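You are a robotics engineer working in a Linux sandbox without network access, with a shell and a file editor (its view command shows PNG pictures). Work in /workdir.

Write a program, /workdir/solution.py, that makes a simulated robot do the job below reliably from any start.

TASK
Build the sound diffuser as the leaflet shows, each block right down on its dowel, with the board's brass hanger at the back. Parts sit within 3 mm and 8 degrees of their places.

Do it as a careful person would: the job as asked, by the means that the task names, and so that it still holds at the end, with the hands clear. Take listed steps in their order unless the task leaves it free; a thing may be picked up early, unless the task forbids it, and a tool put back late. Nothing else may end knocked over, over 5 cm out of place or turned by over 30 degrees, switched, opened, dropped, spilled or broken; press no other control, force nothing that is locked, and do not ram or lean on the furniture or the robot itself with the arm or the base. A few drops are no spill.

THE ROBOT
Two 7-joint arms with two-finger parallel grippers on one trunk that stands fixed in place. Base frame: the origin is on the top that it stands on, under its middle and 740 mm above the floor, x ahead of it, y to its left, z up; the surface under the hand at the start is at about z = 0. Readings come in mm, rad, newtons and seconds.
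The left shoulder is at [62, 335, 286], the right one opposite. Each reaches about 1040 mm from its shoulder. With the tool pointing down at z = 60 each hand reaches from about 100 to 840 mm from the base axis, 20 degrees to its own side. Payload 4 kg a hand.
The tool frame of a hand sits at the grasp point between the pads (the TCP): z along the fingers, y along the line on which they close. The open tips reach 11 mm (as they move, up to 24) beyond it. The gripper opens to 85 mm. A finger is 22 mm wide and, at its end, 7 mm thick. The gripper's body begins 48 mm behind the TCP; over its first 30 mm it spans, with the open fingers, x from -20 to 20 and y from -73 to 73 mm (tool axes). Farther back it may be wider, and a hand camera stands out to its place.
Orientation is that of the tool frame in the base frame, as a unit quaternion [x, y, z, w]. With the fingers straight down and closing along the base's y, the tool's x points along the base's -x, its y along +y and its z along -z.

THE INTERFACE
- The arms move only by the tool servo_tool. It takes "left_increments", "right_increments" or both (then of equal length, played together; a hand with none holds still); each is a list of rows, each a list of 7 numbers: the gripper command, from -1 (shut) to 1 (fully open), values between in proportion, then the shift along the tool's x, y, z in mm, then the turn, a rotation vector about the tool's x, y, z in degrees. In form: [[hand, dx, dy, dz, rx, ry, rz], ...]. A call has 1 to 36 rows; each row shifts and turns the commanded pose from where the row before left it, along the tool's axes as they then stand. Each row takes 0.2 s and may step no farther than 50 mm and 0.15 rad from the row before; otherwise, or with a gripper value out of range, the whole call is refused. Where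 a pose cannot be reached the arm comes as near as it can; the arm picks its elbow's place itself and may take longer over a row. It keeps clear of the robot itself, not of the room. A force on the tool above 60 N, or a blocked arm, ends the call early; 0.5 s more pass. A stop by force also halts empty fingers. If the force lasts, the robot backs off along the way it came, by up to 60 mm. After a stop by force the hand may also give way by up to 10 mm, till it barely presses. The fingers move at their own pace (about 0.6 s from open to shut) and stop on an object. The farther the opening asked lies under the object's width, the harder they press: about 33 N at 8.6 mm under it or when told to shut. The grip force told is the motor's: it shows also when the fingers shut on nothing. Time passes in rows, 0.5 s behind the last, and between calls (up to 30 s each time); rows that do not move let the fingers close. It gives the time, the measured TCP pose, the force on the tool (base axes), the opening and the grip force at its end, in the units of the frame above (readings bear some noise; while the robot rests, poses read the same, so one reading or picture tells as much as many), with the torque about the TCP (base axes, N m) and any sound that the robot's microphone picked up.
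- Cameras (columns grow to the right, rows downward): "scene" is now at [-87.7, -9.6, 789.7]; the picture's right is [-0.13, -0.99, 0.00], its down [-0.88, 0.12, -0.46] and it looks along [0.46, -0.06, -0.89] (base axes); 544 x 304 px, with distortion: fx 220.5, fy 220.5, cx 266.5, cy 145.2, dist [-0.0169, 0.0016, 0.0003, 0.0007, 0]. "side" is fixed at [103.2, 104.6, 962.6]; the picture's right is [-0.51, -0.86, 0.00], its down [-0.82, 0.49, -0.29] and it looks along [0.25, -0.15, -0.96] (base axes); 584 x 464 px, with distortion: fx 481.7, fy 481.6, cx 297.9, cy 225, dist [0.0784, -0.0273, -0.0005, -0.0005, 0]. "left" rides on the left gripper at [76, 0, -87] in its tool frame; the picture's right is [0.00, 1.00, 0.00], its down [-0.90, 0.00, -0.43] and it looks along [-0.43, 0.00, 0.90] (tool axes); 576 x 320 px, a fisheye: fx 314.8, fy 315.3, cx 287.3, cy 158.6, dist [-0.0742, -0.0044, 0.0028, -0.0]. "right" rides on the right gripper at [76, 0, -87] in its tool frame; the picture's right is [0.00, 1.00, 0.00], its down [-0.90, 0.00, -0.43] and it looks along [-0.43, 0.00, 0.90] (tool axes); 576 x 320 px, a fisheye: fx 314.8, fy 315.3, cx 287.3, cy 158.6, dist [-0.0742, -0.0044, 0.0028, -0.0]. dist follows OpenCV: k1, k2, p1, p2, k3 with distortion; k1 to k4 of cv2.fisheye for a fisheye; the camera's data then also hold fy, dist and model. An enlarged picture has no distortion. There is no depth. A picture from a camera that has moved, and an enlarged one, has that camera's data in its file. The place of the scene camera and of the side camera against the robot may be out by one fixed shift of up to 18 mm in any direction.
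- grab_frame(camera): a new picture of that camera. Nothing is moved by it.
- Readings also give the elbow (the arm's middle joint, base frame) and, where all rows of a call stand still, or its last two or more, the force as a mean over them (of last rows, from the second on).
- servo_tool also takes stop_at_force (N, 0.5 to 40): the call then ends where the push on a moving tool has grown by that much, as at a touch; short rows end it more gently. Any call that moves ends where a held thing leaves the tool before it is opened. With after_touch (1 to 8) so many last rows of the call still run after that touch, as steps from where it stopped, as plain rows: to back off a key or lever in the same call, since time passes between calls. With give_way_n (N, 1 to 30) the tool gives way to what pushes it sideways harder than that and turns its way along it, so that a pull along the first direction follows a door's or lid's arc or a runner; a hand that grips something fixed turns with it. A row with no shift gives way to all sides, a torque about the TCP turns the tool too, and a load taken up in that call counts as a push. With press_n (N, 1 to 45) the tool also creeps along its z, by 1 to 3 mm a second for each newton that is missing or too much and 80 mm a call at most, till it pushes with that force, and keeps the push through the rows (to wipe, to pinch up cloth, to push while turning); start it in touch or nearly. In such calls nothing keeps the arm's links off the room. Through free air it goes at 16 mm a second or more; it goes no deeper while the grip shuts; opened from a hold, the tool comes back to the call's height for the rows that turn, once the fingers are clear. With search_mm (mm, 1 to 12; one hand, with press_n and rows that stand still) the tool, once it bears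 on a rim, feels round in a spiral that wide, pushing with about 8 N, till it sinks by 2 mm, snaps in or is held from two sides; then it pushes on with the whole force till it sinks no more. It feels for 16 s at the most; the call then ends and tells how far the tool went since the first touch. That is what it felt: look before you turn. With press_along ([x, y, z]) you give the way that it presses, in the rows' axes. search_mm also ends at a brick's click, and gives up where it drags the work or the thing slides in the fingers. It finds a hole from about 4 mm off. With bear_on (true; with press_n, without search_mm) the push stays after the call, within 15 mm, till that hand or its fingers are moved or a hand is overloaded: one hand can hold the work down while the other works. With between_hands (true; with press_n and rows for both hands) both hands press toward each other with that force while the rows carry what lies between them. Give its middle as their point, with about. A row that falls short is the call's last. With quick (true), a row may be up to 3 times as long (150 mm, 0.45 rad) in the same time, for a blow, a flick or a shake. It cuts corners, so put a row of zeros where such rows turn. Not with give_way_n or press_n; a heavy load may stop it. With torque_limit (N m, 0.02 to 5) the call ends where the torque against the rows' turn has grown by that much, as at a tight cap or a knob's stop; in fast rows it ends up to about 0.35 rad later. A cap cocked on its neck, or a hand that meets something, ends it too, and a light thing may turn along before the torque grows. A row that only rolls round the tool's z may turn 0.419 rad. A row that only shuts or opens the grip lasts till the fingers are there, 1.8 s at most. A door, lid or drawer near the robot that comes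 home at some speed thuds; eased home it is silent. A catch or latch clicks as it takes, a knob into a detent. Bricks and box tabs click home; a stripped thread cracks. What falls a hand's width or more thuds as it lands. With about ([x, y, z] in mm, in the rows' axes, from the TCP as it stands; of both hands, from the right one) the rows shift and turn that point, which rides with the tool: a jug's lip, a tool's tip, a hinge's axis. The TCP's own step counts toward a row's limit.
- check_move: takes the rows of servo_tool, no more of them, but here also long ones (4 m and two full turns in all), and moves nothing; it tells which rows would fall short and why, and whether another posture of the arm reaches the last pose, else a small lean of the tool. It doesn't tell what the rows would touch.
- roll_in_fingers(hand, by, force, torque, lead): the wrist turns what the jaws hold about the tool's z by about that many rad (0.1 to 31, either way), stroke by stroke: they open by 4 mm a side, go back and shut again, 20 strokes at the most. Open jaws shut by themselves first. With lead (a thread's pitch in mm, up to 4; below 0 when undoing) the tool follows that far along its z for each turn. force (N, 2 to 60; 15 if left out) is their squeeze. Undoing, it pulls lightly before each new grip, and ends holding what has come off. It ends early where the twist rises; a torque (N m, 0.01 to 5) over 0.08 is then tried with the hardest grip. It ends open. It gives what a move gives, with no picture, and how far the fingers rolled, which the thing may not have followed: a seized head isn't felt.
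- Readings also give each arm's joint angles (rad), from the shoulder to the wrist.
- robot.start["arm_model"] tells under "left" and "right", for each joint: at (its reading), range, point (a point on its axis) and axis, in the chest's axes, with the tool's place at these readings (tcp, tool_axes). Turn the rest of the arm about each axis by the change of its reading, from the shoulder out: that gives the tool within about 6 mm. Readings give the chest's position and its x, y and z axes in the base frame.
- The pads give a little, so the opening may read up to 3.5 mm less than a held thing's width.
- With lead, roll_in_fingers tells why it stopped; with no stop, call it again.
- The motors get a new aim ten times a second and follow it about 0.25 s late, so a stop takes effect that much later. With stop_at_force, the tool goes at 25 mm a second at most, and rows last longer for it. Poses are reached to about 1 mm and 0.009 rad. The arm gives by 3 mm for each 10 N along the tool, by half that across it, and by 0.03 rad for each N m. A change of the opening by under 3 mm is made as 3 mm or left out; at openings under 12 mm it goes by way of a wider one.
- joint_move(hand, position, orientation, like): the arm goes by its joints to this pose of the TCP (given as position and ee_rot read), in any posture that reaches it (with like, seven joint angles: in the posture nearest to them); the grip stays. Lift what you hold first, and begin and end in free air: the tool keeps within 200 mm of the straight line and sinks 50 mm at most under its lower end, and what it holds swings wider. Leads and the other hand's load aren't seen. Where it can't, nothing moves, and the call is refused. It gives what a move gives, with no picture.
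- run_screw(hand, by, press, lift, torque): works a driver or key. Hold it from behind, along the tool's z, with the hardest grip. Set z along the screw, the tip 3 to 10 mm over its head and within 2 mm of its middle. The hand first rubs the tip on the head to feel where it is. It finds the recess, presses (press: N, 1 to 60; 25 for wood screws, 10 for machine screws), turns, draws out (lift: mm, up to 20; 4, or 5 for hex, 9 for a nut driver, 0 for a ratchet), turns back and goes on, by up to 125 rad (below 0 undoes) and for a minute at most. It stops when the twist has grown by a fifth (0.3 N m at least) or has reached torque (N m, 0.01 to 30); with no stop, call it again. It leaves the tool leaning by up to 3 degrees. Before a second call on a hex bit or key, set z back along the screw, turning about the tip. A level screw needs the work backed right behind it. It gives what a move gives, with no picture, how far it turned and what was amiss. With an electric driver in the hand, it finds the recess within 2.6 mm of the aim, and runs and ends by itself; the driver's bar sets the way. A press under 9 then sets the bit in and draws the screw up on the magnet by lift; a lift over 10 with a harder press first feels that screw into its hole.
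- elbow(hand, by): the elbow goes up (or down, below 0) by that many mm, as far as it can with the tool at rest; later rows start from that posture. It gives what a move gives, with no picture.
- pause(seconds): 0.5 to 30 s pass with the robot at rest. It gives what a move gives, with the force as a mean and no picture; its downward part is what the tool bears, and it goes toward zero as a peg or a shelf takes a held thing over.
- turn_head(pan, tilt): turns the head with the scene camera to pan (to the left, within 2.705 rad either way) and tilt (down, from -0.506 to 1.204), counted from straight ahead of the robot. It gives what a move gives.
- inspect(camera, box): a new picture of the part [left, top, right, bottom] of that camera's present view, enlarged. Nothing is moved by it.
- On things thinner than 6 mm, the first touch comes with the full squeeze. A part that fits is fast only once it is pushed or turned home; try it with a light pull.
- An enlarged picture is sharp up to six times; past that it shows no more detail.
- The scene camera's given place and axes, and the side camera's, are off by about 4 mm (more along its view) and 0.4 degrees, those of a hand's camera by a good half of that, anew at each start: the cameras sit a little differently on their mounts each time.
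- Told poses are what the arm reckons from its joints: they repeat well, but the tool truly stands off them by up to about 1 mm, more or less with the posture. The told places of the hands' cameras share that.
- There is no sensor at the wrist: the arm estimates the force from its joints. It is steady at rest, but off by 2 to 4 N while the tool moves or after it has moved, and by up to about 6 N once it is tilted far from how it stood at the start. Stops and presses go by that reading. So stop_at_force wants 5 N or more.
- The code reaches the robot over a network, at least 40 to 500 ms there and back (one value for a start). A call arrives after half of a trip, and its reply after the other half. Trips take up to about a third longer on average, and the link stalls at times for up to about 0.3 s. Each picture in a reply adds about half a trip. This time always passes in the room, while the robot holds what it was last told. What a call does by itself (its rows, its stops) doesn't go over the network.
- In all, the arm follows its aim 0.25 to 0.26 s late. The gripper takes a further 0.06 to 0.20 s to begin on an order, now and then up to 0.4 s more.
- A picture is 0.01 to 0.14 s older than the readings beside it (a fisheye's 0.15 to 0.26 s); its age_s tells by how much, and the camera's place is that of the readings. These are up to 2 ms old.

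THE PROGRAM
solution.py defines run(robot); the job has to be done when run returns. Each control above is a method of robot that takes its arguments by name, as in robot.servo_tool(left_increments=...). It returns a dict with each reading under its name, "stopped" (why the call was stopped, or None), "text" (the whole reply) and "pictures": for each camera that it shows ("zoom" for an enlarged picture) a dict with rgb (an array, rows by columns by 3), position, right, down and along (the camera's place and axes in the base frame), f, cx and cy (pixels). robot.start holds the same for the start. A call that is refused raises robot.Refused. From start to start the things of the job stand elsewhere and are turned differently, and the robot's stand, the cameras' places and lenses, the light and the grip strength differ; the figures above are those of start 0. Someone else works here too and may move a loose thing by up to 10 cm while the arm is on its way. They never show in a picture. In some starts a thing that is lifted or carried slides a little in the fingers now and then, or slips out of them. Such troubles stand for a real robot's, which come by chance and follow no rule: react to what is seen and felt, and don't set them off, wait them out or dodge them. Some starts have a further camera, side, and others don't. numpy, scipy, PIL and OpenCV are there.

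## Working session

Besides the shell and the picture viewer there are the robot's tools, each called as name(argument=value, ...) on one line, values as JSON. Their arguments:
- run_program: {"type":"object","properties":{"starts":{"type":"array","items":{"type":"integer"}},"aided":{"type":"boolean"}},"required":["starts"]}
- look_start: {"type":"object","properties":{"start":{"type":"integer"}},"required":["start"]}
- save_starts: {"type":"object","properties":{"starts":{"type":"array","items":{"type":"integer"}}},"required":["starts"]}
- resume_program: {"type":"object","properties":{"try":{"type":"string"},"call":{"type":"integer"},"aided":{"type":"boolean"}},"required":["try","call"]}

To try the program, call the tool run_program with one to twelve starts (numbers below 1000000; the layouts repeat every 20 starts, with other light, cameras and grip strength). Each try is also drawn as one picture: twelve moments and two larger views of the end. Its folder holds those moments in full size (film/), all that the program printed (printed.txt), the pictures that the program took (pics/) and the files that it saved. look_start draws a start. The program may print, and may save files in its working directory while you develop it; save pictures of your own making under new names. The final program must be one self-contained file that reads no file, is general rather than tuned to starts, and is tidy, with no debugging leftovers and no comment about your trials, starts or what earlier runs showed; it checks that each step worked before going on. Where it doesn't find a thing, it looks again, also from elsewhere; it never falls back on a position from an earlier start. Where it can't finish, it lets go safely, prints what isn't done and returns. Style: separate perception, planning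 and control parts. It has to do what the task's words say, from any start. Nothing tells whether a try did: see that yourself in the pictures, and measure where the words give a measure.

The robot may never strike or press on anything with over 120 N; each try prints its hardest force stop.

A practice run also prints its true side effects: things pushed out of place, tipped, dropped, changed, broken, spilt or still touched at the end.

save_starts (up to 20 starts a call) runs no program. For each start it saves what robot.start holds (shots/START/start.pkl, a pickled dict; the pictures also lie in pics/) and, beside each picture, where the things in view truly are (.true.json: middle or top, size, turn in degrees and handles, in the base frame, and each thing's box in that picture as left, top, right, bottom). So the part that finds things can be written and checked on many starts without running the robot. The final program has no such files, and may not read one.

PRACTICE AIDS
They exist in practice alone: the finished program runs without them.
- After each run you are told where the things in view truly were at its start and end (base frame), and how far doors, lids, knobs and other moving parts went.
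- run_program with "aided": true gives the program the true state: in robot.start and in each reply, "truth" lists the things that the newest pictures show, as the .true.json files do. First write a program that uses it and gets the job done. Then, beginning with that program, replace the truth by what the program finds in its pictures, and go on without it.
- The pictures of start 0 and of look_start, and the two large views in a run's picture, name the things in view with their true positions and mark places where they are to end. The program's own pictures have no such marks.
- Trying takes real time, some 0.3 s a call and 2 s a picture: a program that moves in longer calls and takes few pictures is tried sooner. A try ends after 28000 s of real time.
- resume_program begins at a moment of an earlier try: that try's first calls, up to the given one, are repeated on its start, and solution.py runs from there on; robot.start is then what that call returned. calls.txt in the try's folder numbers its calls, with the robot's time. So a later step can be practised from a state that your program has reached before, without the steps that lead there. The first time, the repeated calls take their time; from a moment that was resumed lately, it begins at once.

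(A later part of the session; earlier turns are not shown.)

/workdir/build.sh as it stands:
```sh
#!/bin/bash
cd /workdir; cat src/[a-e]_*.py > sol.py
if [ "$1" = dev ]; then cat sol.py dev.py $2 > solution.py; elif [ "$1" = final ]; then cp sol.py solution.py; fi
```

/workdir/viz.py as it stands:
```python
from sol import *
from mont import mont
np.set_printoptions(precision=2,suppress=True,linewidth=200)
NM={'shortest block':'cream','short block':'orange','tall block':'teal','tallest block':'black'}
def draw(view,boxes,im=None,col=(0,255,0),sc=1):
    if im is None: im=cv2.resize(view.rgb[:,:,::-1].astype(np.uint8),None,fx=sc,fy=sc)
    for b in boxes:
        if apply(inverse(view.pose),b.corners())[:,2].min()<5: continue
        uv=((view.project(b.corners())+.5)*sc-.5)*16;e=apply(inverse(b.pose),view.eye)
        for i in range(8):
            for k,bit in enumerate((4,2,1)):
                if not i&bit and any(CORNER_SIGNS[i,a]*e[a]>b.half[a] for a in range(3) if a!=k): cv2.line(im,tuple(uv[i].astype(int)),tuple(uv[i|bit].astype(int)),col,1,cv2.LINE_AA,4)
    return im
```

```bash
cd /workdir && sed -n 420,800p src/b_perception.py
```

```text
    light = cv2.GaussianBlur(np.log(lookup(view.rgb, view.pixels(local)).mean(axis=2) + 8), (0, 0), 1.5)
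    around = (8.5 < radius) & (radius < 12)
    blemish = np.abs(light - np.median(light[around]))
    contrast = np.percentile(blemish[radius < 6], 92) - np.percentile(blemish[around], 75)
    return min(facing / 0.3 - 1, 1) * np.clip(contrast / 0.13 - 1, -1, 1)


def ends_vote(views, block, solids):
    """Above zero where the block's frame points away from the hole, as it should."""
    turned = Block(block.kind, block.pose @ END_OVER_END)
    return sum(hole_vote(view, turned, solids) - hole_vote(view, block, solids) for view in views)


def dowel_map(view):
    """Small bright spots on the level of the dowels' tops."""
    size = DOWEL_RADIUS / view.grain(np.r_[view.eye[:2] + view.pose[:2, 2] * view.eye[2], 0])
    spots = cv2.morphologyEx(cv2.GaussianBlur(view.light, (0, 0), 0.4 * size), cv2.MORPH_TOPHAT,
                             np.ones((2 * int(1.8 * size) + 1,) * 2, np.uint8))
    spots = cv2.GaussianBlur(Ground.warp(view, spots, DOWEL_TOP), (0, 0), 0.6)
    ring = cv2.circle(np.zeros((9, 9), np.uint8), (4, 4), 4, 1)
    return np.tanh(np.maximum(spots - cv2.dilate(spots, ring), 0) / 0.2)


def search_board(view, seated):
    """The board's rough pose from its grid of dowels and seated blocks."""
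    maps = {kind: cv2.blur(Ground.warp(view, view.colour[kind], BOARD_TOP + HEIGHT[kind]), (11, 11))
            for kind in set(seated.values())}
    maps[None] = dowel_map(view)
    margin, (nx, ny) = 40, maps[None].shape
    maps = {kind: np.pad(image, margin) for kind, image in maps.items()}
    best, best_total = None, -FAR
    for yaw in np.radians(np.arange(0, 360 if seated else 180, 1.5)):
        total = np.zeros((nx, ny), np.float32)
        for cell in CELLS:
            i, j = margin + np.round(turn("z", yaw)[:2, :2] @ cell_xy(cell) / Ground.STEP).astype(int)
            total += maps[seated.get(cell)][i:i + nx, j:j + ny]
        if total.max() > best_total:
            best, best_total = planar(*Ground.XY.reshape(-1, 2)[total.argmax()], yaw), total.max()
    return best


def fit_board(view, pose, seated, solids, free=ON_TABLE):
    """Fits the board by its rim, its bare dowels and its blocks; gives the pose and the match."""
    parts = [Block(kind, seat(cell, kind)).box for cell, kind in seated.items()]
    rim = Outline.of_box(board_box(np.eye(4)), spacing=3.5)
    outline = Outline.join([rim.only(rim.point[:, 2] > BOARD_TOP - 1)]
                           + [Outline.of_box(part) for part in parts]
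                           + [Outline.of_dowel(cell_xy(cell)) for cell in CELLS if cell not in seated])
    whole = view.depth(solids + [part.moved(pose) for part in parts])
    _, facing, in_sight, _ = outline.trace(view, pose[None], whole, 1.0)
    outline = outline.only((facing[0] > 0) & in_sight[0])
    if len(outline.point) < 60:
        return pose, 0.0

    def score(poses, blur):
        return outline.trace(view, poses, whole, blur)[0].mean(axis=1)

    grain = view.grain(pose[:3, 3])
    fits = np.array([climb(score, pose, free, step, grain, 90.0, finest=0.06) for step in (0.6, 3.0)])
    scores = score(fits, 1.0)
    return fits[scores.argmax()], scores.max()


def locate_board(view, seated, solids, free=ON_TABLE):
    """Finds the board anywhere in the picture; gives the pose and the match."""
    rough = search_board(view, seated)
    slips = [shift(DOWEL_PITCH * i, DOWEL_PITCH * j) for i, j in ((0, 0), (1, 0), (-1, 0), (0, 1), (0, -1))]
    fits = [fit_board(view, rough @ slip, seated, solids, free) for slip in slips]
    return max(fits, key=lambda fit: fit[1])


def hanger_vote(view, board):
    """Above zero where the brass shows at the board's +x end, below zero at the other."""
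    spots = np.array([(HANGER_X + x, y, 3.0) for x in (-5, 0, 5, 9) for y in (-10, -6, 6, 10)])
    ends = [lookup(view.brass, view.project(apply(board @ turn("z", a), spots))[None]).mean()
            for a in (0, np.pi)]
    return ends[0] - ends[1]


def sight_dowels(view, board):
    """The dowels' tops in the board's frame, and the slopes of the rays on which they are seen."""
    depth, ring = view.depth([]), Outline.of_dowel((0, 0))
    middle, sightings = ring.point.mean(axis=0), []

    def score(poses, blur):
        strength, _, in_sight, _ = ring.trace(view, poses, depth, blur)
        return strength.mean(axis=1) * in_sight.all(axis=1)

    for cell in CELLS:
        start = board @ shift(*cell_xy(cell))
        pose = climb(score, start, (0, 1), 0.5, view.grain(start[:3, 3]), finest=0.04)
        if score(pose[None], 1.0)[0] > 0.5 and gap(start, pose)[0] < 3:
            slope = (view.project(apply(pose, middle)) - view.centre) / view.f
            sightings.append(np.r_[middle + np.r_[cell_xy(cell), 0], slope])
    return np.reshape(sightings, (-1, 5))


class Calibration:
    """How the cameras truly sit on their mounts, worked out from pictures of the bare board."""

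    SPREAD = {"scene": [12.0] * 3 + [0.007] * 3,
              "left": [2.5, 2.5, 4.0] + [0.004] * 3, "right": [2.5, 2.5, 4.0] + [0.004] * 3}
    POSTURE_SPREAD = [0.35] * 3 + [0.0008] * 3

    def __init__(self):
        self.mounts = {camera: np.eye(4) for camera in self.SPREAD}
        self.pictures = []

    def add(self, view, rough):
        """Takes in a picture with the board's pose as it appears there; gives the true pose."""
        board = rough
        for _ in range(2):
            picture = (view.camera, view.told, view.f, sight_dowels(view, board))
            board = self._solve(self.pictures + [picture], planar(*rough[:2, 3], yaw_of(rough)))
            view.correct(self.mounts[view.camera])
        self.pictures.append(picture)
        return board

    def _solve(self, pictures, guess):
        def unpack(x):
            parts = x[3:].reshape(-1, 6)
            mounts = dict(zip(self.SPREAD, nudges(parts[:3] * list(self.SPREAD.values()))))
            return guess @ planar(x[0], x[1], x[2] / 100), mounts, nudges(parts[3:] * self.POSTURE_SPREAD)

        def misfit(x):
            board, mounts, errors = unpack(x)
            rows = [x[3:], x[:3] / 100]
            for (camera, told, f, seen), error in zip(pictures, errors):
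                local = apply(inverse(told @ mounts[camera] @ error) @ board, seen[:, :3])
                off = (local[:, :2] / local[:, 2:] - seen[:, 3:]).ravel() * f / 0.5
                rows.append(off / (1 + off ** 2 / 4) ** 0.25)
            return np.concatenate(rows)

        board, self.mounts, _ = unpack(least_squares(misfit, np.zeros(3 + 6 * (3 + len(pictures)))).x)
        return board


def find_table_end(view, beyond):
    """The y of the dark joint between the table and the wall, to the right of `beyond`; or None."""
    light = Ground.warp(view, view.light, 0)
    clear = Ground.warp(view, (view.depth([]) >= FAR).astype(np.float32), 0)
    clear = cv2.erode(clear, np.ones((3, 11), np.uint8)) > 0.99
    dip = np.minimum(cv2.morphologyEx(light, cv2.MORPH_BLACKHAT, np.ones((1, 9), np.uint8)), 0.4)
    length = ndimage.maximum_filter1d(dip * clear, 3, axis=1).sum(axis=0) * Ground.STEP / 0.4
    length[Ground.YS > beyond] = 0
    return Ground.YS[length.argmax()] + Ground.STEP if length.max() > 110 else None


def read_plan(view):
    """The kind of block for each cell, from the leaflet's picture from above; or None."""
    shade = cv2.dilate(cv2.medianBlur(view.light, 5), np.ones((41, 41), np.uint8)) - view.light
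    readings = Counter()
    for contrast in np.arange(0.4, 1.2, 0.1):
        for contour in outlines_of(shade > contrast):
            patch = cv2.drawContours(np.zeros(shade.shape, np.uint8), [contour], 0, 1, cv2.FILLED)
            for core in outlines_of(cv2.morphologyEx(patch, cv2.MORPH_OPEN, np.ones((25, 25), np.uint8))):
                corners = corners_of(core)
                kinds = corners is not None and read_grid(view, corners)
                if kinds:
                    readings[kinds] += 1
    agreed = [kinds for kinds, count in readings.items() if count > max(1, 0.7 * sum(readings.values()))]
    return dict(zip(CELLS, agreed[0])) if agreed else None


def outlines_of(mask):
    contours, _ = cv2.findContours(mask.astype(np.uint8), cv2.RETR_LIST, cv2.CHAIN_APPROX_NONE)
    return [contour for contour in contours if cv2.contourArea(contour) > 1500]


def corners_of(contour):
    """Where the four sides of an outline meet; None if it has another shape."""
    hull = cv2.convexHull(contour)
    rough = cv2.approxPolyDP(hull, 0.04 * cv2.arcLength(hull, True), True)[:, 0]
    points, sides = contour[:, 0].astype(np.float32), []
    for a, b in zip(rough, np.roll(rough, 1, axis=0)):
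        middle = points[np.linalg.norm(points - (a + b) / 2, axis=1) < 0.35 * np.linalg.norm(a - b)]
        if len(rough) != 4 or len(middle) < 5:
            return None
        du, dv, u, v = cv2.fitLine(middle, cv2.DIST_L1, 0, 0.01, 0.01).ravel()
        sides.append(np.cross([u, v, 1.0], [u + du, v + dv, 1.0]))
    meets = np.cross(sides, np.roll(sides, 1, axis=0))
    return meets[:, :2] / meets[:, 2:] if np.abs(meets[:, 2]).min() > 0.5 else None


def read_grid(view, corners):
    """Reads a drawn board from its four corners; None unless every cell is of one plain colour."""
    around = corners - corners.mean(axis=0)
    corners = corners[np.argsort(np.arctan2(around[:, 1], around[:, 0]))]
    outline = np.array([[1, 1], [1, -1], [-1, -1], [-1, 1]]) * BOARD_SIZE[:2] / 2
    drawing = cv2.getPerspectiveTransform(outline.astype(np.float32), corners.astype(np.float32))
    spots = np.array(list(itertools.product((-7.0, 0.0, 7.0), repeat=2)))
    uv = cv2.perspectiveTransform(np.array([cell_xy(cell) + spots for cell in CELLS]), drawing)
    logs = np.log(lookup(cv2.GaussianBlur(view.rgb, (0, 0), 1), uv) + 8)
    if logs.std(axis=1).max() > 0.13:
        return None
    red, green, _ = logs.mean(axis=1).T
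    warm = red - green - np.median(red - green)
    grey = np.abs(warm) < 0.2
    if grey.sum() < 2 or np.ptp(green[grey]) < 0.5:
        return None
    bright = green > (green[grey].min() + green[grey].max()) / 2
    kinds = np.where(grey, np.where(bright, "cream", "black"), np.where(warm > 0, "orange", "teal"))
    return tuple(kinds.tolist()) if len(set(kinds)) == len(KINDS) else None


class Site:
    """What is known of the board, the blocks and the room around them."""

    def __init__(self):
        self.board = None
        self.plan = {}                  # cell -> kind
        self.seated = {}                # cell -> kind
        self.loose = []
        self.wall = None                # the y at which the table ends on the right
        self.low, self.high = np.full(2, FAR), np.full(2, -FAR)     # the patch that the parts cover
        self.unseen = np.ones(Ground.XY.shape[:2])
        self.doubts = []                # places that want a close look
        self.tumbled = False            # whether a block may have fallen over

    def open_cells(self, kind):
        return [cell for cell in CELLS if self.plan.get(cell) == kind and cell not in self.seated]

    def next_kind(self):
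        return next((kind for kind in KINDS if self.open_cells(kind)), None)

    def blocks(self, kind):
        return [block for block in self.loose if block.kind == kind]

    def lacking(self, kind):
        return max(len(self.open_cells(kind)) - len(self.blocks(kind)), 0)

    def seated_block(self, cell):
        return Block(self.plan[cell], self.board @ seat(cell, self.plan[cell]), cell=cell)

    def frame_of(self, cell):
        return self.board if cell else np.eye(4)

    def all_blocks(self, but=None):
        seated = [self.seated_block(cell) for cell in self.seated if not but or cell != but.cell]
        return seated + [block for block in self.loose if block is not but]

    def loose_solids(self, but=None):
        return [block.box for block in self.loose if block is not but]

    def solids(self, but=None):
        return [board_box(self.board)] + [block.box for block in self.all_blocks(but)]

    def dowels(self, near=None):
        """The bare dowels; all of them, or those within a hand's reach of a place."""
        half = np.array([DOWEL_RADIUS, DOWEL_RADIUS, DOWEL_TOP / 2])
        poses = [self.board @ shift(*cell_xy(cell), half[2]) for cell in CELLS if cell not in self.seated]
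        return [Box(pose, half) for pose in poses if near is None or np.hypot(*pose[:2, 3] - near) < 120]

    @property
    def mapped(self):
        return self.low[0] < self.high[0]

    def right_end(self):
        return self.low[1] - 25 if self.wall is None else self.wall

    def area(self):
        """Where blocks are looked for."""
        y = self.board[1, 3]
        return Box.between([20, y - 480 if self.wall is None else self.wall, -10], [560, y + 420, 200])

    def note_seated(self, cell):
        kind = self.seated[cell] = self.plan[cell]
        if not self.open_cells(kind):
            self.loose = [block for block in self.loose if block.kind != kind]

    def forget(self, block):
        if block.cell:
            del self.seated[block.cell]
        else:
            self.loose.remove(block)

    def note_taken(self, block):
        """A block has been lifted; what leant on it may have settled."""
        self.forget(block)
        for other in self.loose:
            other.sure &= other.flat or overlap(other.box, [block.box]) < -8

    def note_fall(self, xy):
        self.tumbled = True
        self.doubts.insert(0, xy)

    def check_seat(self, views, cell):
        """Tells whether the pictures agree that a block is seated; if not, it no longer counts as such."""
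        block = self.seated_block(cell)
        scrutiny = Scrutiny(views, block.kind, self.solids(but=block))
        (match,), (seen,) = scrutiny.rate(block.pose[None], blur=2.0)
        if seen < 0.5 + 0.15 * len(views):
            return True
        fit, _ = scrutiny.fit(block.pose, LEVEL, 1.5)
        off = inverse(block.pose) @ fit.pose
        amiss = np.hypot(*off[:2, 3]) > 5 or off[2, 3] > 7 or abs(wrap(yaw_of(off), QUARTER)) > np.radians(6)
        if fit.match > 0.3 and not (amiss and fit.match > match + 0.1):
            return True
        self.forget(block)
        return False

    def refit_board(self, view, held=()):
        """Measures the board anew, wherever it is in the picture; tells whether it was found."""
        solids = self.loose_solids() + list(held)
        board, match = fit_board(view, self.board, self.seated, solids)
        if match < 0.62:
            board, match = max((board, match), locate_board(view, self.seated, solids), key=lambda fit: fit[1])
        if match > 0.55:
            if abs(wrap(yaw_of(board) - yaw_of(self.board))) > QUARTER and not self.seated:
                board = board @ turn("z", np.pi)
            self.board = board
        return match > 0.55

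    def take_in(self, view):
        """Refits the blocks in sight, forgets those that are gone and adds new ones that stand."""
        for block in [block for block in self.loose if block.flat]:
            self.refit(view, block)
        for kind in reversed(KINDS):
            if self.open_cells(kind) or not self.plan:
                for block in find_blocks(view, kind, self.lacking(kind) + 3, self.solids(), self.area()):
                    block.sure = not self.tumbled
                    if self.lacking(kind) or block.match > 0.62:
                        self.loose.append(block)
        if not self.tumbled:
            corners = np.vstack([board_box(self.board).corners()]
                                + [block.box.corners() for block in self.loose if block.match > 0.5])
            self.low = np.minimum(self.low, corners[:, :2].min(axis=0))
            self.high = np.maximum(self.high, corners[:, :2].max(axis=0))
        clear = Ground.warp(view, (view.depth(self.loose_solids()) >= FAR).astype(np.float32), 30)
        close = (np.linalg.norm(Ground.XY - view.eye[:2], axis=-1) < 220) & (view.camera != "scene")
        self.unseen *= 1 - cv2.erode(clear, np.ones((15, 15), np.uint8)) * np.where(close, 0.95, 0.5)

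    def refit(self, view, block, anew=False):
        """Updates or forgets a loose block; tells whether it is where it was, or None if it is hidden."""
        depth = view.depth(self.solids(but=block))
        if MODELS[block.kind].rate(view, block.pose[None], depth)[2, 0] < 0.5:
            return None
        fit, fill, seen = refit_block(view, block, depth)
        outline_match = fit.match + 0.5 * (1 - fill)
        if outline_match > 0.45 and fill > (0.2 if block.kind == "cream" else 0.7):
            moved = gap(fit.pose, block.pose)[0] > 4 and fit.match > 0.6 and seen > 0.8
            if anew or moved or fit.grain < 1.2 * block.grain:
                block.pose, block.match, block.grain = fit.pose, fit.match, fit.grain
            return True
        if seen > 0.75 and fit.match < 0.3 and outline_match < 0.5:
            self.forget(block)
            if self.tumbled:
                self.doubts.append(block.xy)
        return False

    def scrutinise(self, views, xy):
        """Works out from several pictures how the blocks near xy lie; gives those that are new."""
        for block in [block for block in self.loose if np.linalg.norm(block.xy - xy) < 130]:
            fit, seen = Scrutiny(views, block.kind, self.solids(but=block)).fit(block.pose, ON_TABLE, 1.0)
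            if not block.sure or (seen > 0.7 and fit.match < Scrutiny.GOOD):
                self.forget(block)
            elif seen > 0.7:
                block.pose, block.match, block.grain = fit.pose, fit.match, fit.grain
        strays = self.find_strays(views, xy)
        if not all([self.check_seat(views, cell) for cell in list(self.seated)]):
            strays += self.find_strays(views, xy)
        self.doubts = [place for place in self.doubts if np.linalg.norm(place - xy) > 70]
        self.unseen[np.linalg.norm(Ground.XY - xy, axis=-1) < 120] *= 0.1
        return strays

    def find_strays(self, views, xy):
        strays = []
        for kind in reversed(KINDS):
            while self.lacking(kind):
                known = [block.box for block in self.all_blocks() if block.kind == kind]
                block = Scrutiny(views, kind, self.solids()).find(xy, known)
                if block is None:
                    break
                self.loose.append(block)
                strays.append(block)
        return strays
```

```bash
cd /workdir && cat an.py seg.py; grep -nE '^NEXT|!!!|UNSEAT|SCRUT|DROP' runs/013_start88/log.txt | cut -c1-200 | sed -n 18,75p
```

```text
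import sys,glob,re,numpy as np
for f in sorted(glob.glob(f'runs/{sys.argv[1]}*/log.txt')):
    T=open(f).read();out=[]
    for seg in T.split('NEXT')[1:]:
        m=re.match(r" \('(\w)\w*', '(\w).*lean (\d+)",seg)
        if not m: out.append('NONE');continue
        H=[(float(a),np.array(b.split(),float)) for a,b in re.findall(r'held m([\d.]+) \[(.*?)\]',seg)]
        s=m[1]+m[2].upper()+('^'+m[3] if m[3]!='0' else '')
        for a,h in H:
            if np.abs(h).max()>1.5 or a<.6: s+='(%.2f:%.1f,%.1f,%.1f,%.0f°)'%(a,*h[[0,1,2,4]])
        s+='R'*(len(H)-1)+'p'*seg.count('push False')+'T'*(not re.search(r'\(\d, \d\)',seg.split('\n')[0]))+'X'*seg.count('SCRUT')+'D'*seg.count('DROP')+'S'*seg.count('left the tool')+'!'*seg.count('!!!');out.append(s)
    print(f.split('/')[1],*out,re.findall('END.*',T))
import sys,re
for a in sys.argv[1:]:
    if '_' in a: S=open(f'runs/{a}/log.txt').read().split('NEXT');continue
    for l in ('NEXT'+S[int(a)+1]).split('\n'):
        if l and 'loose' not in l: print(re.sub(r'\s+',' ',l.replace('stop_at_force','G').replace('the force on the tool changed by as much as was asked','TOUCH').split('; the comm')[0].replace('stopped in row','row').replace(' hand)',')'))[:170])
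296:    SCRUT [ 415.1 -213.4] 5 lack [0, 0, 0, 0] seated 5 ('orange', array([ 299.4, -312.8,   19. ]), array([ 99., -12.,   0.]), '0.71') ('orange', array([ 421.6, -216.1,   19. ]), array([ 96., -29.,
298:NEXT ('orange', 'left', array([ 202.4, -183.9,   27.5]), array([ 0.,  0., 10.]), (3, 1), 'cost 3.1 lean 0', 56.0)
307:!!! Setback the left arm did not arrive (stopped (left hand): the held thing left the tool; the commanded pose is now the measured one)
326:    SCRUT [ 236.2 -154.9] 5 lack [0, 0, 0, 0] seated 5 ('orange', array([ 299.4, -312.8,   19. ]), array([ 99., -12.,   0.]), '0.71') ('orange', array([ 421.6, -216.1,   19. ]), array([-96.,  29.,
328:NEXT ('orange', 'left', array([ 215.2, -172.3,   27.5]), array([-0., -0., 10.]), (2, 2), 'cost 2.5 lean 0', 56.0)
346:NEXT ('orange', 'left', array([297.9, 164.2,  27.5]), array([ 0.,  0., 10.]), (0, 0), 'cost 2.4 lean 0', 56.0)
364:NEXT ('orange', 'right', array([ 173.1, -294. ,   27.5]), array([ 0.,  0., 10.]), (0, 4), 'cost 6.1 lean 30', 56.0)
383:NEXT ('orange', 'right', array([ 298.6, -312.1,   19. ]), array([10., -1.,  0.]), array([ 268., -264.,   19.]), 'cost 7.3 lean 15', 56.0)
398:NEXT ('orange', 'left', array([ 268., -264.,   19.]), array([ 0., 10.,  0.]), array([ 316. , -396. ,   27.5]), 'cost 8.1 lean 45', 56.0)
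411:    SCRUT [ 268. -264.] 5 lack [0, 0, 0, 0] seated 8 ('orange', array([ 421.6, -216.1,   19. ]), array([-96.,  29.,  -0.]), '0.77') ('orange', array([ 267.3, -263.1,   19. ]), array([   0., -100.,
417:NEXT ('orange', 'left', array([ 267.3, -263.1,   19. ]), array([-0., 10., -0.]), array([ 316. , -396. ,   27.5]), 'cost 8.1 lean 45', 56.0)
431:!!! Setback joint_move was refused: it found no way there; nothing moved
441:NEXT ('orange', 'right', array([ 316. , -396. ,   27.5]), array([ 0., -0., 10.]), (1, 3), 'cost 4.2 lean 0', 56.0)
460:NEXT ('teal', 'right', array([ 378.7, -245.4,   40. ]), array([ 0.,  0., 10.]), array([ 268., -264.,   40.]), 'cost 25.1 lean 45', 56.0)
474:NEXT ('orange', 'right', array([ 445.3, -149. ,   45.5]), array([ 0.,  0., 10.]), array([256. , 120. ,  27.5]), 'cost 18.6 lean 0', 56.0)
488:NEXT ('orange', 'right', array([256. , 120. ,  27.5]), array([ 0.,  0., 10.]), (0, 4), 'cost 1.2 lean 0', 56.0)
506:NEXT ('orange', 'right', array([ 445.3, -149.7,   45.5]), array([ 0.,  0., 10.]), array([256. , 120. ,  27.5]), 'cost 18.4 lean 0', 56.0)
520:NEXT ('orange', 'right', array([256. , 120. ,  27.5]), array([ 0.,  0., 10.]), (0, 4), 'cost 0.3 lean 0', 56.0)
538:NEXT ('orange', 'right', array([ 445.3, -149.5,   45.5]), array([ 0.,  0., 10.]), array([256. , 120. ,  27.5]), 'cost 18.4 lean 0', 56.0)
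550:!!! Setback a block slipped out of the fingers
572:    SCRUT [255.5 120.1] 5 lack [0, 0, 0, 0] seated 8 ('orange', array([ 421.6, -216.1,   19. ]), array([-96.,  29.,  -0.]), '0.77')
574:NEXT ('orange', 'left', array([256.3, 121.5,  27.5]), array([-0.,  0., 10.]), (0, 4), 'cost 2.8 lean 0', 56.0)
592:NEXT ('orange', 'left', array([ 444.2, -148.5,   45.5]), array([ 0.,  0., 10.]), array([208. , -48. ,  27.5]), 'cost 18.2 lean 0', 56.0)
606:NEXT ('orange', 'left', array([208. , -48. ,  27.5]), array([ 0.,  0., 10.]), (0, 4), 'cost 0.3 lean 0', 56.0)
624:NEXT ('orange', 'left', array([ 444.2, -148.5,   45.5]), array([ 0.,  0., 10.]), array([208. , -48. ,  27.5]), 'cost 18.2 lean 0', 56.0)
638:NEXT ('orange', 'left', array([208. , -48. ,  27.5]), array([ 0.,  0., 10.]), (0, 4), 'cost 0.3 lean 0', 56.0)
656:NEXT ('orange', 'left', array([ 444.4, -148.6,   45.5]), array([ 0.,  0., 10.]), array([208. , -48. ,  27.5]), 'cost 18.2 lean 0', 56.0)
670:NEXT ('orange', 'left', array([208. , -48. ,  27.5]), array([ 0.,  0., 10.]), (0, 4), 'cost 0.3 lean 0', 56.0)
688:NEXT ('orange', 'left', array([ 444.5, -148.4,   45.5]), array([ 0.,  0., 10.]), array([208. , -48. ,  27.5]), 'cost 18.2 lean 0', 56.0)
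702:NEXT ('orange', 'left', array([208. , -48. ,  27.5]), array([ 0.,  0., 10.]), (0, 4), 'cost 0.3 lean 0', 56.0)
720:NEXT ('orange', 'left', array([ 444.4, -148.7,   45.5]), array([ 0.,  0., 10.]), array([208. , -48. ,  27.5]), 'cost 18.2 lean 0', 56.0)
734:NEXT ('orange', 'left', array([208. , -48. ,  27.5]), array([ 0.,  0., 10.]), (0, 4), 'cost 0.3 lean 0', 56.0)
752:NEXT ('orange', 'left', array([ 444.3, -148.2,   45.5]), array([ 0.,  0., 10.]), array([208. , -48. ,  27.5]), 'cost 18.2 lean 0', 56.0)
766:NEXT ('orange', 'left', array([208. , -48. ,  27.5]), array([ 0.,  0., 10.]), (0, 4), 'cost 0.3 lean 0', 56.0)
774:!!! Setback the left arm did not arrive (stopped in row 4 (left hand): the held thing left the tool; the commanded pose is now the measured one)
794:    SCRUT [208.5 -47.2] 5 lack [0, 0, 0, 0] seated 8 ('orange', array([ 421.6, -216.1,   19. ]), array([-96.,  29.,  -0.]), '0.77')
796:NEXT ('orange', 'right', array([209.2, -43.2,  27.5]), array([-0., -0., 10.]), (3, 1), 'cost 7.0 lean 0', 56.0)
814:NEXT ('orange', 'right', array([ 421.6, -216.1,   19. ]), array([-10.,   3.,  -0.]), array([208., -96.,  19.]), 'cost 6.3 lean 0', 56.0)
829:NEXT ('orange', 'right', array([208., -96.,  19.]), array([ 0., 10.,  0.]), array([136. , -24. ,  27.5]), 'cost 6.1 lean 30', 56.0)
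841:    SCRUT [208. -96.] 5 lack [0, 0, 0, 0] seated 9 ('orange', array([207.3, -96. ,  19. ]), array([   0., -100.,   -0.]), '0.71')
847:NEXT ('orange', 'right', array([207.3, -96. ,  19. ]), array([-0., 10.,  0.]), array([136. , -24. ,  27.5]), 'cost 6.2 lean 30', 56.0)
862:NEXT ('orange', 'right', array([136. , -24. ,  27.5]), array([ 0., -0., 10.]), (0, 4), 'cost 2.4 lean 0', 56.0)
881:NEXT ('teal', 'right', array([367.6, 145.5,  40. ]), array([ 0.,  0., 10.]), (2, 1), 'cost 0.6 lean 0', 56.0)
899:NEXT ('teal', 'right', array([375.2,  88.2,  40. ]), array([ 0.,  0., 10.]), (1, 0), 'cost 0.5 lean 0', 56.0)
917:NEXT ('teal', 'right', array([ 378., -297.,   40.]), array([ 0.,  0., 10.]), (0, 3), 'cost 0.3 lean 0', 56.0)
935:NEXT ('teal', 'right', array([ 424. , -383.1,   40. ]), array([ 0.,  0., 10.]), (3, 2), 'cost 1.1 lean 0', 56.0)
944:DROP teal 0.3158699971885438
947:!!! Setback a block slipped out of the fingers
966:    SCRUT [ 424.9 -276.6] 5 lack [0, 0, 0, 0] seated 13 ('teal', array([ 377.3, -291.4,   19. ]), array([ 32., -95.,   0.]), '0.77')
971:NEXT ('teal', 'left', array([ 266.9, -264.5,   40. ]), array([ 0., -0., 10.]), (3, 4), 'cost 0.6 lean 0', 56.0)
989:NEXT ('teal', 'right', array([ 377.5, -290.9,   19. ]), array([ 3., -9.,  0.]), array([ 292., -336.,   19.]), 'cost 7.5 lean 15', 56.0)
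1005:NEXT ('teal', 'left', array([ 292., -336.,   19.]), array([7., 7., 0.]), array([ 364., -336.,   40.]), 'cost 7.6 lean 30', 56.0)
1017:    SCRUT [ 292. -336.] 5 lack [0, 0, 0, 0] seated 14 ('teal', array([ 292.3, -336.2,   19. ]), array([71., 71., -0.]), '0.77')
1023:NEXT ('teal', 'left', array([ 292.3, -336.2,   19. ]), array([ 7.,  7., -0.]), array([ 364., -336.,   40.]), 'cost 5.9 lean 30', 56.0)
1032:!!! Setback joint_move was refused: it found no way there; nothing moved
1041:NEXT ('teal', 'right', array([ 364., -336.,   40.]), array([-0., -0., 10.]), (3, 2), 'cost 4.1 lean 0', 56.0)
1060:NEXT ('black', 'right', array([447.9, 116.3,  52.5]), array([ 0.,  0., 10.]), (0, 1), 'cost 0.3 lean 0', 56.0)
1078:NEXT ('black', 'right', array([ 485.7, -347.6,   52.5]), array([ 0.,  0., 10.]), (2, 3), 'cost 0.4 lean 0', 56.0)
```

```bash
cd /workdir && sed -i "s/re.findall('END.\*',T)/re.findall('END real.*',T)/" an.py && python seg.py 013_start85 2 3 | cut -c1-210
```

```text
NEXT ('cream', 'left', array([ 242. , -233.5, 15. ]), array([ 0., 0., 10.]), (0, 2), 'cost 2.7 lean 0', 56.0)
 #64 158s joint l [ 241.4 -233.7 164.6] F [ 0.3 0.7 -0.4] w 85.1 
 #65 160s servo l [ 241.9 -233.5 165.2] F [-1.6 0.2 -0.2] w 56.2 
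 #66 look left pic 23
 #67 167s servo l [ 240.4 -232.9 32.7] F [-0.8 0.1 -0.3] w 56.2 G 
 #68 168s servo l [ 240.4 -232.6 32.5] F [-0.8 0.1 -0.3] w 38.0 
 #69 170s servo l [ 240.5 -232.6 154.1] F [-1. -0.3 -0.3] w 38.0 
 #70 172s joint l [445. -60.4 153.4] F [ 0. -0.6 0.7] w 38.0 
DROP cream 0.9896579180543936
 #71 174s servo l [445. -60.4 153.2] F [-0.4 -0.9 -0.8] w 47.1 heard: thud
 #72 175s servo l [445. -60.4 153.1] F [-0.5 -0.9 -0.8] w 0.0 
!!! Setback a block slipped out of the fingers
 #73 177s servo l [445.3 -60.9 188.1] F [-1.2 0.2 -0.5] w 0.0 
 #74 180s joint l [369.7 409.5 419.8] F [-1. -0.5 0. ] w 0.0 
 #75 look scene pic 24
 board True 0.80 [386.6 -58.1 -0.2]
 #76 look scene pic 25
 #77 look scene pic 26
 #78 190s joint r [410.5 -52.6 209.6] F [ 1.3 0.4 -0.5] w 55.9 
 #79 192s servo r [410.6 -52.7 209.8] F [ 1.2 0.6 -0.7] w 85.1 
 #80 look right pic 27
 #81 198s joint r [450.9 -25.6 209.8] F [-1.2 0.7 -1. ] w 85.1 
 #82 look right pic 28
 #83 204s joint r [479.7 -66.9 209.9] F [-0.5 2.2 -1.3] w 85.1 
 #84 look right pic 29
 #85 209s joint r [441. -95.2 209.9] F [-0.2 0.5 0.2] w 85.1 
 #86 look right pic 30
 #87 213s joint r [ 377.4 -369.2 420.2] F [ 1.1 0.7 -0.1] w 85.1 
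 #88 look scene pic 31
 board True 0.77 [386.3 -57.5 -0.1]
 SCRUT [445. -60.4] 5 lack [1, 0, 0, 0] seated 1
 #89 221s joint r [ 348.5 -410. 210. ] F [0.6 0.3 0.4] w 85.1 
 #90 look right pic 32
 route 3
 #91 224s joint r [ 393.3 -147.1 300. ] F [ 0.8 -0.2 -1.3] w 85.1 
 #92 230s joint r [ 393.4 -147.5 300.4] F [ 1. -0.2 -0.9] w 85.1 
 #93 232s joint r [ 349. -411.2 209.7] F [-0.6 1.9 -0.2] w 85.1 
 #94 look right pic 33
 #95 239s joint r [ 353.4 -393.7 209.7] F [ 0.4 1.2 -1.5] w 85.1 
 #96 look right pic 34
 #97 244s joint r [ 354.3 -388. 209.8] F [-0.4 1. -0.4] w 85.1 
 #98 look right pic 35
 #99 248s joint r [ 377.5 -369. 420.6] F [ 0. 1.5 -2.2] w 85.1 
 #100 look scene pic 36
 SCRUT [ 317.8 -409.5] 5 lack [1, 0, 0, 0] seated 1
 #101 255s joint r [187.2 68.5 209.5] F [0.5 0.2 0. ] w 85.1 
 #102 look right pic 37
 #103 261s joint r [205.5 113.3 210.2] F [-0.6 1.7 -0.6] w 85.1 
 #104 look right pic 38
 #105 267s joint r [252.3 94.5 210. ] F [-1.5 0.7 -1.9] w 85.1 
 #106 look right pic 39
 #107 273s joint r [235.7 49.7 210.4] F [-0.1 -0.2 -1.2] w 85.1 
 #108 look right pic 40
 #109 277s joint r [ 377.1 -369.4 419.8] F [-0.9 2.1 -1.1] w 85.1 
 #110 look scene pic 41
 SCRUT [220.1 80.9] 5 lack [1, 0, 0, 0] seated 1
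 #111 287s joint l [244. -86.9 209.6] F [-1.5 0.9 0.3] w 0.0 
 #112 289s servo l [243.5 -86.7 209.9] F [-1.5 0. -0.5] w 85.1 
 #113 look left pic 42
 #114 294s joint l [ 259.8 -131.9 209.8] F [-2.4 2. -0.1] w 85.1 
 #115 look left pic 43
 #116 301s joint l [ 237.1 -124.6 210. ] F [0.4 0. 0.9] w 85.1 
 #117 look left pic 44
 #118 306s joint l [ 195.4 -105.7 209.9] F [-1.8 -0.5 -0.3] w 85.1 
 #119 look left pic 45
 #120 312s joint l [370. 409.8 420.5] F [-1.1 0.5 -0.2] w 85.1 JOINTS [-0.08, 0.01, 0.18, 1.49, -0.0, 1.64, 2.31] [-0.25, 0.02, 0.0, 1.48, 0.0, 1.64, 2.3] [1.21, 0.44, -0
 #121 look scene pic 46
 SCRUT [ 227.7 -118.2] 5 lack [0, 0, 0, 0] seated 1 ('cream', array([398.6, -62. , 105.2]), array([-15., -95., 27.]), '0.50')
 ENDS 0.00 5 [ -2. -10. 3.]
 #122 320s joint r [ 388.8 -118.3 190.9] F [-0.6 1.4 0.5] w 85.1 
 #123 look right pic 47
 ENDS 1.00 1 [ -1. -10. 3.]
NEXT ('cream', 'right', array([398.6, -62. , 105.2]), array([ -2., -10., 3.]), array([208., -72., 15.]), 'cost 5.7 lean 61', 56.0)
 #124 325s joint r [430.7 -93.9 188.3] F [-3.4 2.2 -2.1] w 85.1 
 #125 327s servo r [430.5 -94. 188. ] F [-3.2 2.2 -2.1] w 55.9 
 #126 look right pic 48
!!! Setback the blocks do not stand where they did
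 #127 342s joint r [ 377.9 -369.2 420. ] F [ 0.2 0.6 -0.4] w 55.9 
 #128 look scene pic 49
 board True 0.80 [386.6 -58. -0.2]
 #129 look scene pic 50
 #130 look scene pic 51
 #131 348s joint r [364.1 -55.6 209.4] F [ 0.3 -0.4 -0.9] w 55.9 
 #132 349s servo r [364.3 -55.9 209.7] F [-0.1 -0.6 -0.7] w 85.1 
 #133 look right pic 52
 #134 355s joint r [401.8 -27.3 209.9] F [-0.5 0.7 -0.5] w 85.1 
 #135 look right pic 53
 #136 361s joint r [433.4 -66.1 210.5] F [-0.6 1. -0.5] w 85.1 
 #137 look right pic 54
 #138 367s joint r [396.7 -96.7 210. ] F [ 0.1 1.2 -1.1] w 85.1 
 #139 look right pic 55
 #140 370s joint r [ 377.5 -369. 420.4] F [ 0.1 2. -1.5] w 85.1 
 #141 look scene pic 56
 board True 0.78 [386.1 -57.1 -0. ]
 SCRUT [398.6 -62. ] 5 lack [1, 0, 0, 0] seated 1
 #142 379s joint r [ 348.6 -411. 209.7] F [ 0.1 -0.3 -0.3] w 85.1 
 #143 look right pic 57
 route 3
 #144 382s joint r [ 393.5 -146.8 300.1] F [ 0.5 0.4 -1.1] w 85.1 
 #145 388s joint r [ 393.6 -147.6 300.1] F [ 0.2 0.6 -0.4] w 85.1 
 #146 390s joint r [ 348.6 -411.6 209.6] F [ 0.4 0.8 -1.3] w 85.1 
 #147 look right pic 58
 #148 396s joint r [ 352.5 -393.3 209.6] F [-0.4 0. -0.5] w 85.1 
 #149 look right pic 59
 #150 402s joint r [ 354.1 -388.1 210.1] F [-0.6 -0.7 -0.1] w 85.1 
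 #151 look right pic 60
 #152 406s joint r [ 377.2 -368.4 420.9] F [ 0. 0.4 -1.9] w 85.1 
 #153 look scene pic 61
 SCRUT [ 317.8 -409.5] 5 lack [1, 0, 0, 0] seated 1
 #154 415s joint r [154.1 62.2 209.8] F [ 0.4 0.8 -2.9] w 85.1 
 #155 look right pic 62
 #156 421s joint r [169.7 108. 209.9] F [ 0.5 1.3 -0.5] w 85.1 
 #157 look right pic 63
 #158 427s joint r [217.4 92.6 209.8] F [-0.1 0.2 -0.9] w 85.1 
 #159 look right pic 64
 #160 432s joint r [204.2 46.7 210.6] F [ 1.1 1.7 -0.7] w 85.1 
 #161 look right pic 65
 #162 437s joint r [ 377.1 -369. 419.8] F [ 0.4 1.3 -1.6] w 85.1 JOINTS [0.05, 0.01, 0.18, 1.49, -0.0, 1.64, -2.29] [-0.12, 0.02, -0.0, 1.48, -0.0, 1.64, -2.3] [1.2, 0.32
 #163 look scene pic 66
 SCRUT [186.3 77. ] 5 lack [1, 0, 0, 0] seated 1
 #164 445s joint r [ 459.6 -383.8 209.4] F [ 0. -0.7 -1.1] w 85.1 
 #165 look right pic 67
 #166 450s joint r [ 507.5 -386.5 210.5] F [-1.1 1.3 -0.7] w 85.1 
 #167 look right pic 68
 #168 456s joint r [ 511.2 -336.4 210. ] F [-0.6 0.3 -0.4] w 85.1 
 #169 look right pic 69
 #170 462s joint r [ 463.1 -331.6 210.1] F [-0.6 1. 0.3] w 85.1 
 #171 look right pic 70
 #172 465s joint r [ 377.2 -369.5 420.7] F [ 0.9 -0.1 -1.6] w 85.1 
 #173 look scene pic 71
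 SCRUT [ 484.8 -359.3] 5 lack [0, 0, 0, 0] seated 1 ('cream', array([ 590.8, -276.9, 138. ]), array([ -6., -100., 4.]), '0.54')
 ENDS 1.00 5 [ -1. -10. 0.]
```

```bash
cd /workdir && python seg.py 013_start99 0 1 2 3 | grep -v 'look' | cut -c1-210; cat crop.py rv.py
```

```text
NEXT ('cream', 'left', array([ 75.1, -164.6, 15. ]), array([ 0., 0., 10.]), (0, 2), 'cost 1.6 lean 10', 56.0)
 #46 102s joint l [ 76.1 -162.9 165.7] F [ 1.8 0.3 -0.6] w 60.5 
 #47 103s servo l [ 76.4 -162.9 165.4] F [ 1.5 0.8 -0.5] w 56.4 
 #49 110s servo l [ 75.5 -161.5 34.5] F [ 0.9 0.4 -1.1] w 56.4 G 
 #50 112s servo l [ 75.5 -161.5 34.6] F [ 0.7 0.5 -1. ] w 38.4 
 #51 114s servo l [ 74.9 -161.3 156.4] F [-1. 0.5 -1.3] w 38.4 
 #52 116s joint l [330.4 -85.7 155. ] F [ 1.1 0.8 -0.9] w 0.0 stopped (left): the held thing left the tool
!!! Setback the left arm did not arrive (stopped (left): the held thing left the tool
 #53 118s servo l [328.9 -86.3 190.2] F [ 0.8 0.9 -1.5] w 0.0 
 #54 122s joint l [370. 408.7 419.9] F [ 3. 0. -1.2] w 0.0 
 board True 0.82 [286.3 -77.4 -0.7]
 #58 128s joint l [340. -51.8 209.7] F [ 1.2 1.1 -1.3] w 0.0 
 #59 130s servo l [339.7 -51.7 210.2] F [ 0.5 1.3 -0.5] w 84.7 
 #61 135s joint l [364.6 -92.8 210. ] F [ 0.4 1.5 -1. ] w 84.7 
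 #63 141s joint l [ 322.9 -119.9 209.9] F [ 1.5 0.8 -0.8] w 84.7 
 #65 146s joint l [295.5 -80.3 210.1] F [ 0. 1.4 -1.1] w 84.7 
 #67 151s joint l [369.7 409.5 419.7] F [ 1.2 0.6 -1.4] w 84.7 
 board True 0.80 [285.9 -77.4 -0.6]
 SCRUT [330.4 -85.7] 5 lack [1, 0, 0, 0] seated 0
 #69 163s joint r [ 354.6 -388. 209.6] F [0.7 2.3 1.2] w 85.2 
 #71 169s joint r [ 353.3 -393.8 209.6] F [-0.3 1.7 -1.1] w 85.2 
 #73 174s joint r [ 355.3 -384.8 210. ] F [ 0.5 0.1 -0.6] w 85.2 
 #75 180s joint r [ 347.8 -417.5 210. ] F [-1.5 0.2 -0.8] w 85.2 
 #77 183s joint r [ 378.1 -368.7 420.3] F [ 0.2 0. -1.2] w 85.2 
 SCRUT [ 318.1 -409.8] 5 lack [0, 0, 0, 0] seated 0 ('cream', array([ 510.1, -253.9, 76.2]), array([78., -5., 63.]), '0.74')
 ENDS 0.00 5 [ 8. -0. 6.]
NEXT ('cream', 'right', array([ 510.1, -253.9, 76.2]), array([ 8., -0., 6.]), array([136., 24., 19.]), 'cost 18.8 lean 37', 56.0)
 #79 192s joint r [ 508.8 -280.1 164.9] F [-1.2 0.1 -1.8] w 85.2 
 #80 194s servo r [ 508.9 -280. 165. ] F [-1.2 0.1 -1.8] w 56.4 
!!! Setback the blocks do not stand where they did
 #82 209s joint r [ 377.9 -369.4 420. ] F [ 1. -0.6 -1.4] w 55.9 
 board True 0.82 [286.3 -77.4 -0.8]
 #86 214s joint r [ 482.6 -231.6 209.8] F [ 0.4 0.1 -1. ] w 55.9 
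 #87 215s servo r [ 482.8 -231.6 210.1] F [ 0.3 0.1 -1.1] w 85.2 
 #89 221s joint r [ 468.7 -191.8 209.9] F [-1. -1.1 -2.4] w 85.2 
 #91 227s joint r [ 477.1 -241.3 209.6] F [ 0.5 0.2 -1.8] w 85.2 
 #93 232s joint r [ 460.7 -266.8 210.4] F [ 0.4 -1. 0.2] w 85.2 
 #95 235s joint r [ 377.4 -369.2 420.7] F [ 0.5 -0.6 -0.9] w 85.2 
 SCRUT [ 510.1 -253.9] 5 lack [0, 0, 0, 0] seated 0
 #97 238s joint r [ 414.1 -180.1 209.6] F [ 1.2 0.6 -0.9] w 85.2 
 #99 244s joint r [ 456.7 -158.1 210.2] F [-0.4 -0.3 -1.2] w 85.2 
 #101 250s joint r [ 433.7 -112.8 209.7] F [ 0.1 -0.2 -0.4] w 85.2 
 #103 255s joint r [ 390.4 -133.1 209.8] F [-0.9 0.4 -0.9] w 85.2 
 #105 258s joint r [ 377.6 -368.9 420.1] F [ 0.8 1.2 -2.2] w 85.2 
 SCRUT [ 423.3 -146.5] 5 lack [0, 0, 0, 0] seated 0 ('cream', array([ 418.5, -145.4, 19. ]), array([98., 22., 0.]), '0.62')
 ENDS -0.57 5 [10. 2. 0.]
 #107 268s joint l [ 339. -163.7 179.9] F [ 0.1 1.7 -1.2] w 84.7 
 ENDS -0.80 1 [10. 3. 0.]
NEXT ('cream', 'left', array([123.8, 103.5, 15. ]), array([ 0., 0., 10.]), (2, 0), 'cost 1.7 lean 10', 56.0)
 #109 274s joint l [123.7 101.1 164.9] F [ 0.6 0.6 -0.3] w 84.7 
 #110 276s servo l [123.8 101. 164.8] F [ 0.6 0.4 -0.3] w 55.9 
 #112 282s servo l [123.8 101.3 34.9] F [0.5 0.9 0.4] w 55.9 G 
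 #113 284s servo l [123.7 101.5 34.7] F [0.6 1. 0.4] w 37.9 
 #114 286s servo l [123.7 100.9 156.3] F [-0.2 1.1 -1.1] w 37.9 
 #115 287s joint l [211.3 26.9 158.3] F [ 0.7 2. -1.1] w 37.9 
DROP cream 0.6522526345246499
 #116 289s servo l [211. 27. 158.3] F [ 0.7 1.8 -0.9] w 47.3 heard: thud
 #117 290s servo l [211. 27.3 158.6] F [ 0.6 0.6 -0.8] w 0.0 
!!! Setback a block slipped out of the fingers
 #118 291s servo l [210.6 26.6 193.8] F [ 1.1 0.6 -1.2] w 0.0 
 #119 296s joint l [370.4 409.7 420.4] F [0.5 1.2 0.1] w 0.0 
 board True 0.80 [286.5 -77.4 -0.6]
 #123 302s joint r [177.3 16.6 209.8] F [-0.4 1.7 -0.7] w 85.2 
 #125 308s joint r [197.3 59.5 210.1] F [-1.2 -0.1 -0.6] w 85.2 
 #127 313s joint r [243.7 39.9 209.8] F [-0.3 0.4 -0.2] w 85.2 
 #129 319s joint r [226.2 -4.5 209.9] F [ 0.7 0.2 -0.8] w 85.2 
 #131 323s joint r [ 377.4 -369.6 419.8] F [ 0.3 -0.3 -2.7] w 85.2 
 SCRUT [211. 27.3] 5 lack [0, 0, 0, 0] seated 0 ('cream', array([ 418.5, -145.4, 19. ]), array([-98., -22., -0.]), '0.62')
 #133 326s joint r [ 455.5 -244. 210. ] F [-1.1 -1.5 -1. ] w 85.2 
 #135 332s joint r [ 470.8 -219.8 209.4] F [-0.1 0. -1.3] w 85.2 
 #137 338s joint r [ 461.6 -169.7 210. ] F [ 0.8 -2.4 -0.4] w 85.2 
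 #139 343s joint r [ 477.5 -207.8 209.8] F [-0.3 0. -2.2] w 85.2 
 #141 346s joint r [ 377.3 -369.2 420.5] F [ 0.9 0.7 -2.6] w 85.2 
 SCRUT [ 537.1 -244.2] 5 lack [1, 0, 0, 0] seated 0 ('cream', array([ 418.5, -145.4, 19. ]), array([-98., -22., -0.]), '0.62')
 #143 354s joint r [ 354.7 -387.8 209.7] F [-1.1 -0.2 -0.2] w 85.2 
 #145 359s joint r [ 353.4 -394.5 209.8] F [ 1. -0.8 -0.3] w 85.2 
 #147 365s joint r [ 355.1 -384.6 209.6] F [-0.4 -0.9 -0.2] w 85.2 
 #149 371s joint r [ 347.8 -416.8 209.9] F [-0.2 0.8 0.3] w 85.2 
 #151 374s joint r [ 378.1 -369.1 420.4] F [-0.7 0.9 -1.1] w 85.2 
 SCRUT [ 318.1 -409.8] 5 lack [1, 0, 0, 0] seated 0 ('cream', array([ 418.5, -145.4, 19. ]), array([-98., -22., -0.]), '0.62')
 #153 382s joint l [ 249.2 -166.8 209.6] F [ 0.2 1.2 -0.2] w 0.0 
 #154 384s servo l [ 249.3 -166.6 209.7] F [ 0.3 1.2 -0.3] w 85.2 
 #156 390s joint l [ 269.6 -210.4 209.8] F [ 0.4 1.2 -0.3] w 85.2 
 #158 395s joint l [ 315.5 -189.5 209.9] F [ 0.9 1.5 -0.8] w 85.2 
 #160 401s joint l [ 297.6 -145.6 210.5] F [ 0.1 0.4 -0.7] w 85.2 
 #162 406s joint l [370.1 408.8 419.9] F [ 0.3 1. -0.4] w 85.2 
 board True 0.81 [285.9 -77.5 -0.7]
 SCRUT [ 283. -177.5] 5 lack [1, 0, 0, 0] seated 0 ('cream', array([ 418.5, -145.4, 19. ]), array([-98., -22., -0.]), '0.62')
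 #164 414s joint l [385.5 138.6 210.3] F [ 1.1 1.6 -0.5] w 85.2 
 #166 420s joint l [424.6 111. 210. ] F [ 0. 2.4 -0.3] w 85.2 
 #168 425s joint l [396.4 69.9 209.9] F [ 0.9 0.7 -0.1] w 85.2 
 #170 431s joint l [356. 95.4 210. ] F [ 0.1 -0.2 -1.5] w 85.2 
 #172 434s joint l [369.5 409.5 419.9] F [ 0.7 0.5 -1.4] w 85.2 JOINTS [-0.1, 0.01, 0.16, 1.48, -0.0, 1.65, 2.31] [-0.25, 0.02, 0.0, 1.48, 0.0, 1.64, 2.3] [0.67, 0.27, 0.
 SCRUT [390.3 104.1] 5 lack [0, 0, 0, 0] seated 0 ('cream', array([ 418.5, -145.4, 19. ]), array([-98., -22., -0.]), '0.62') ('cream', array([480.6, -58.4, 97.9]), array(
 ENDS 0.34 5 [ 0. 10. 1.]
 #174 453s joint l [465.8 -2. 182.5] F [-0.1 1.2 -0.5] w 85.2 
 ENDS 1.00 1 [ 1. 10. 1.]
NEXT ('cream', 'left', array([480.6, -58.4, 97.9]), array([ 0., 10., 1.]), array([136., 24., 15.]), 'cost 9.9 lean 63', 56.0)
 route 5
 #176 458s joint l [465.7 -0.9 332.9] F [ 1.4 1. -1.1] w 85.2 
 #177 460s joint l [410. 182. 333.1] F [ 0. -0.6 0. ] w 85.2 
 #178 473s joint l [410. 182.1 332.6] F [ 0.5 0.8 -1. ] w 85.2 
 #179 481s joint l [453.7 -39.1 324.8] F [-0.2 1.3 -0.4] w 85.2 
 #180 484s joint l [453.4 -38.6 175. ] F [0. 1.2 0.4] w 85.2 
 #181 486s servo l [453.3 -38.6 174.8] F [ 0.7 0.4 -0.4] w 56.4 
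!!! Setback the blocks do not stand where they did
!!! Setback the left arm has no free way
!!! Setback the left arm has no free way
!!! Setback the left arm has no free way
PRINT The hands could not be taken clear: the left arm has no free way.
PRINT The diffuser is not finished: the left arm has no free way.
END real 633 cpu 64
from rv import *
# crop.py cols half(mm) run x,y,z n n n ...
ims=[]
for a in sys.argv[3:]:
    if '_' in a: run=a;continue
    if ',' in a: P=np.array(a.split(','),float);continue
    v,S,d=load(run,int(a));uv=v.project(P);r=float(sys.argv[2])/v.grain(P);k=120/r
    im=cv2.warpAffine(v.rgb[...,::-1].astype(np.uint8),np.array([[k,0,120-k*uv[0]],[0,k,120-k*uv[1]]]),(240,240),flags=cv2.INTER_CUBIC)
    cv2.putText(im,a,(3,15),0,.5,(255,255,255),1);ims.append(im)
mont(ims,int(sys.argv[1]),'v/r.png',1)
from viz import *
import pickle,sys
def load(run,n):
    d=pickle.load(open(f'runs/{run}/view{n:03d}.pkl','rb'));T=d['told']
    pic=dict(rgb=cv2.imdecode(d['png'],1),f=d['f'],cx=d['centre'][0]+.5,cy=d['centre'][1]+.5,position=T[:3,3],right=T[:3,0],down=T[:3,1],along=T[:3,2])
    v=View(pic,d['camera'],inverse(T)@d['pose'],[Box(*b) for b in d['robot']])
    S=Site();S.board=d['board'];S.seated=d['seated'];S.plan=d['plan'];S.wall=d['wall'];S.low=d['low'];S.high=d['high'];S.loose=[Block(*b) for b in d['loose']]
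    return v,S,d
if __name__=='__main__':
    ims=[]
    for a in sys.argv[3:]:
        if '_' in a: run=a;continue
        v,S,d=load(run,int(a.rstrip('r')));im=draw(v,S.solids() if S.board is not None and a[-1]!='r' else []);cv2.putText(im,run[4:]+' '+a,(5,20),0,.6,(255,255,255),2);ims.append(im)
    mont(ims,int(sys.argv[1]),'v/r.png',float(sys.argv[2]))
```

```bash
cd /workdir && ./build.sh && python crop.py 5 55 013_start85 434,-73,42 27 28 29 30 31 013_start99 418,-146,19 $(grep -E 'look' runs/013_start99/log.txt | awk '$1=="#60"||$1=="#62"||$1=="#64"||$1=="#66"||$1=="#68"{print $5}') 212,28,33 $(grep -E 'look' runs/013_start99/log.txt | awk '$1=="#124"||$1=="#126"||$1=="#128"||$1=="#130"||$1=="#132"{print $5}')
```

```text
(no output)
```

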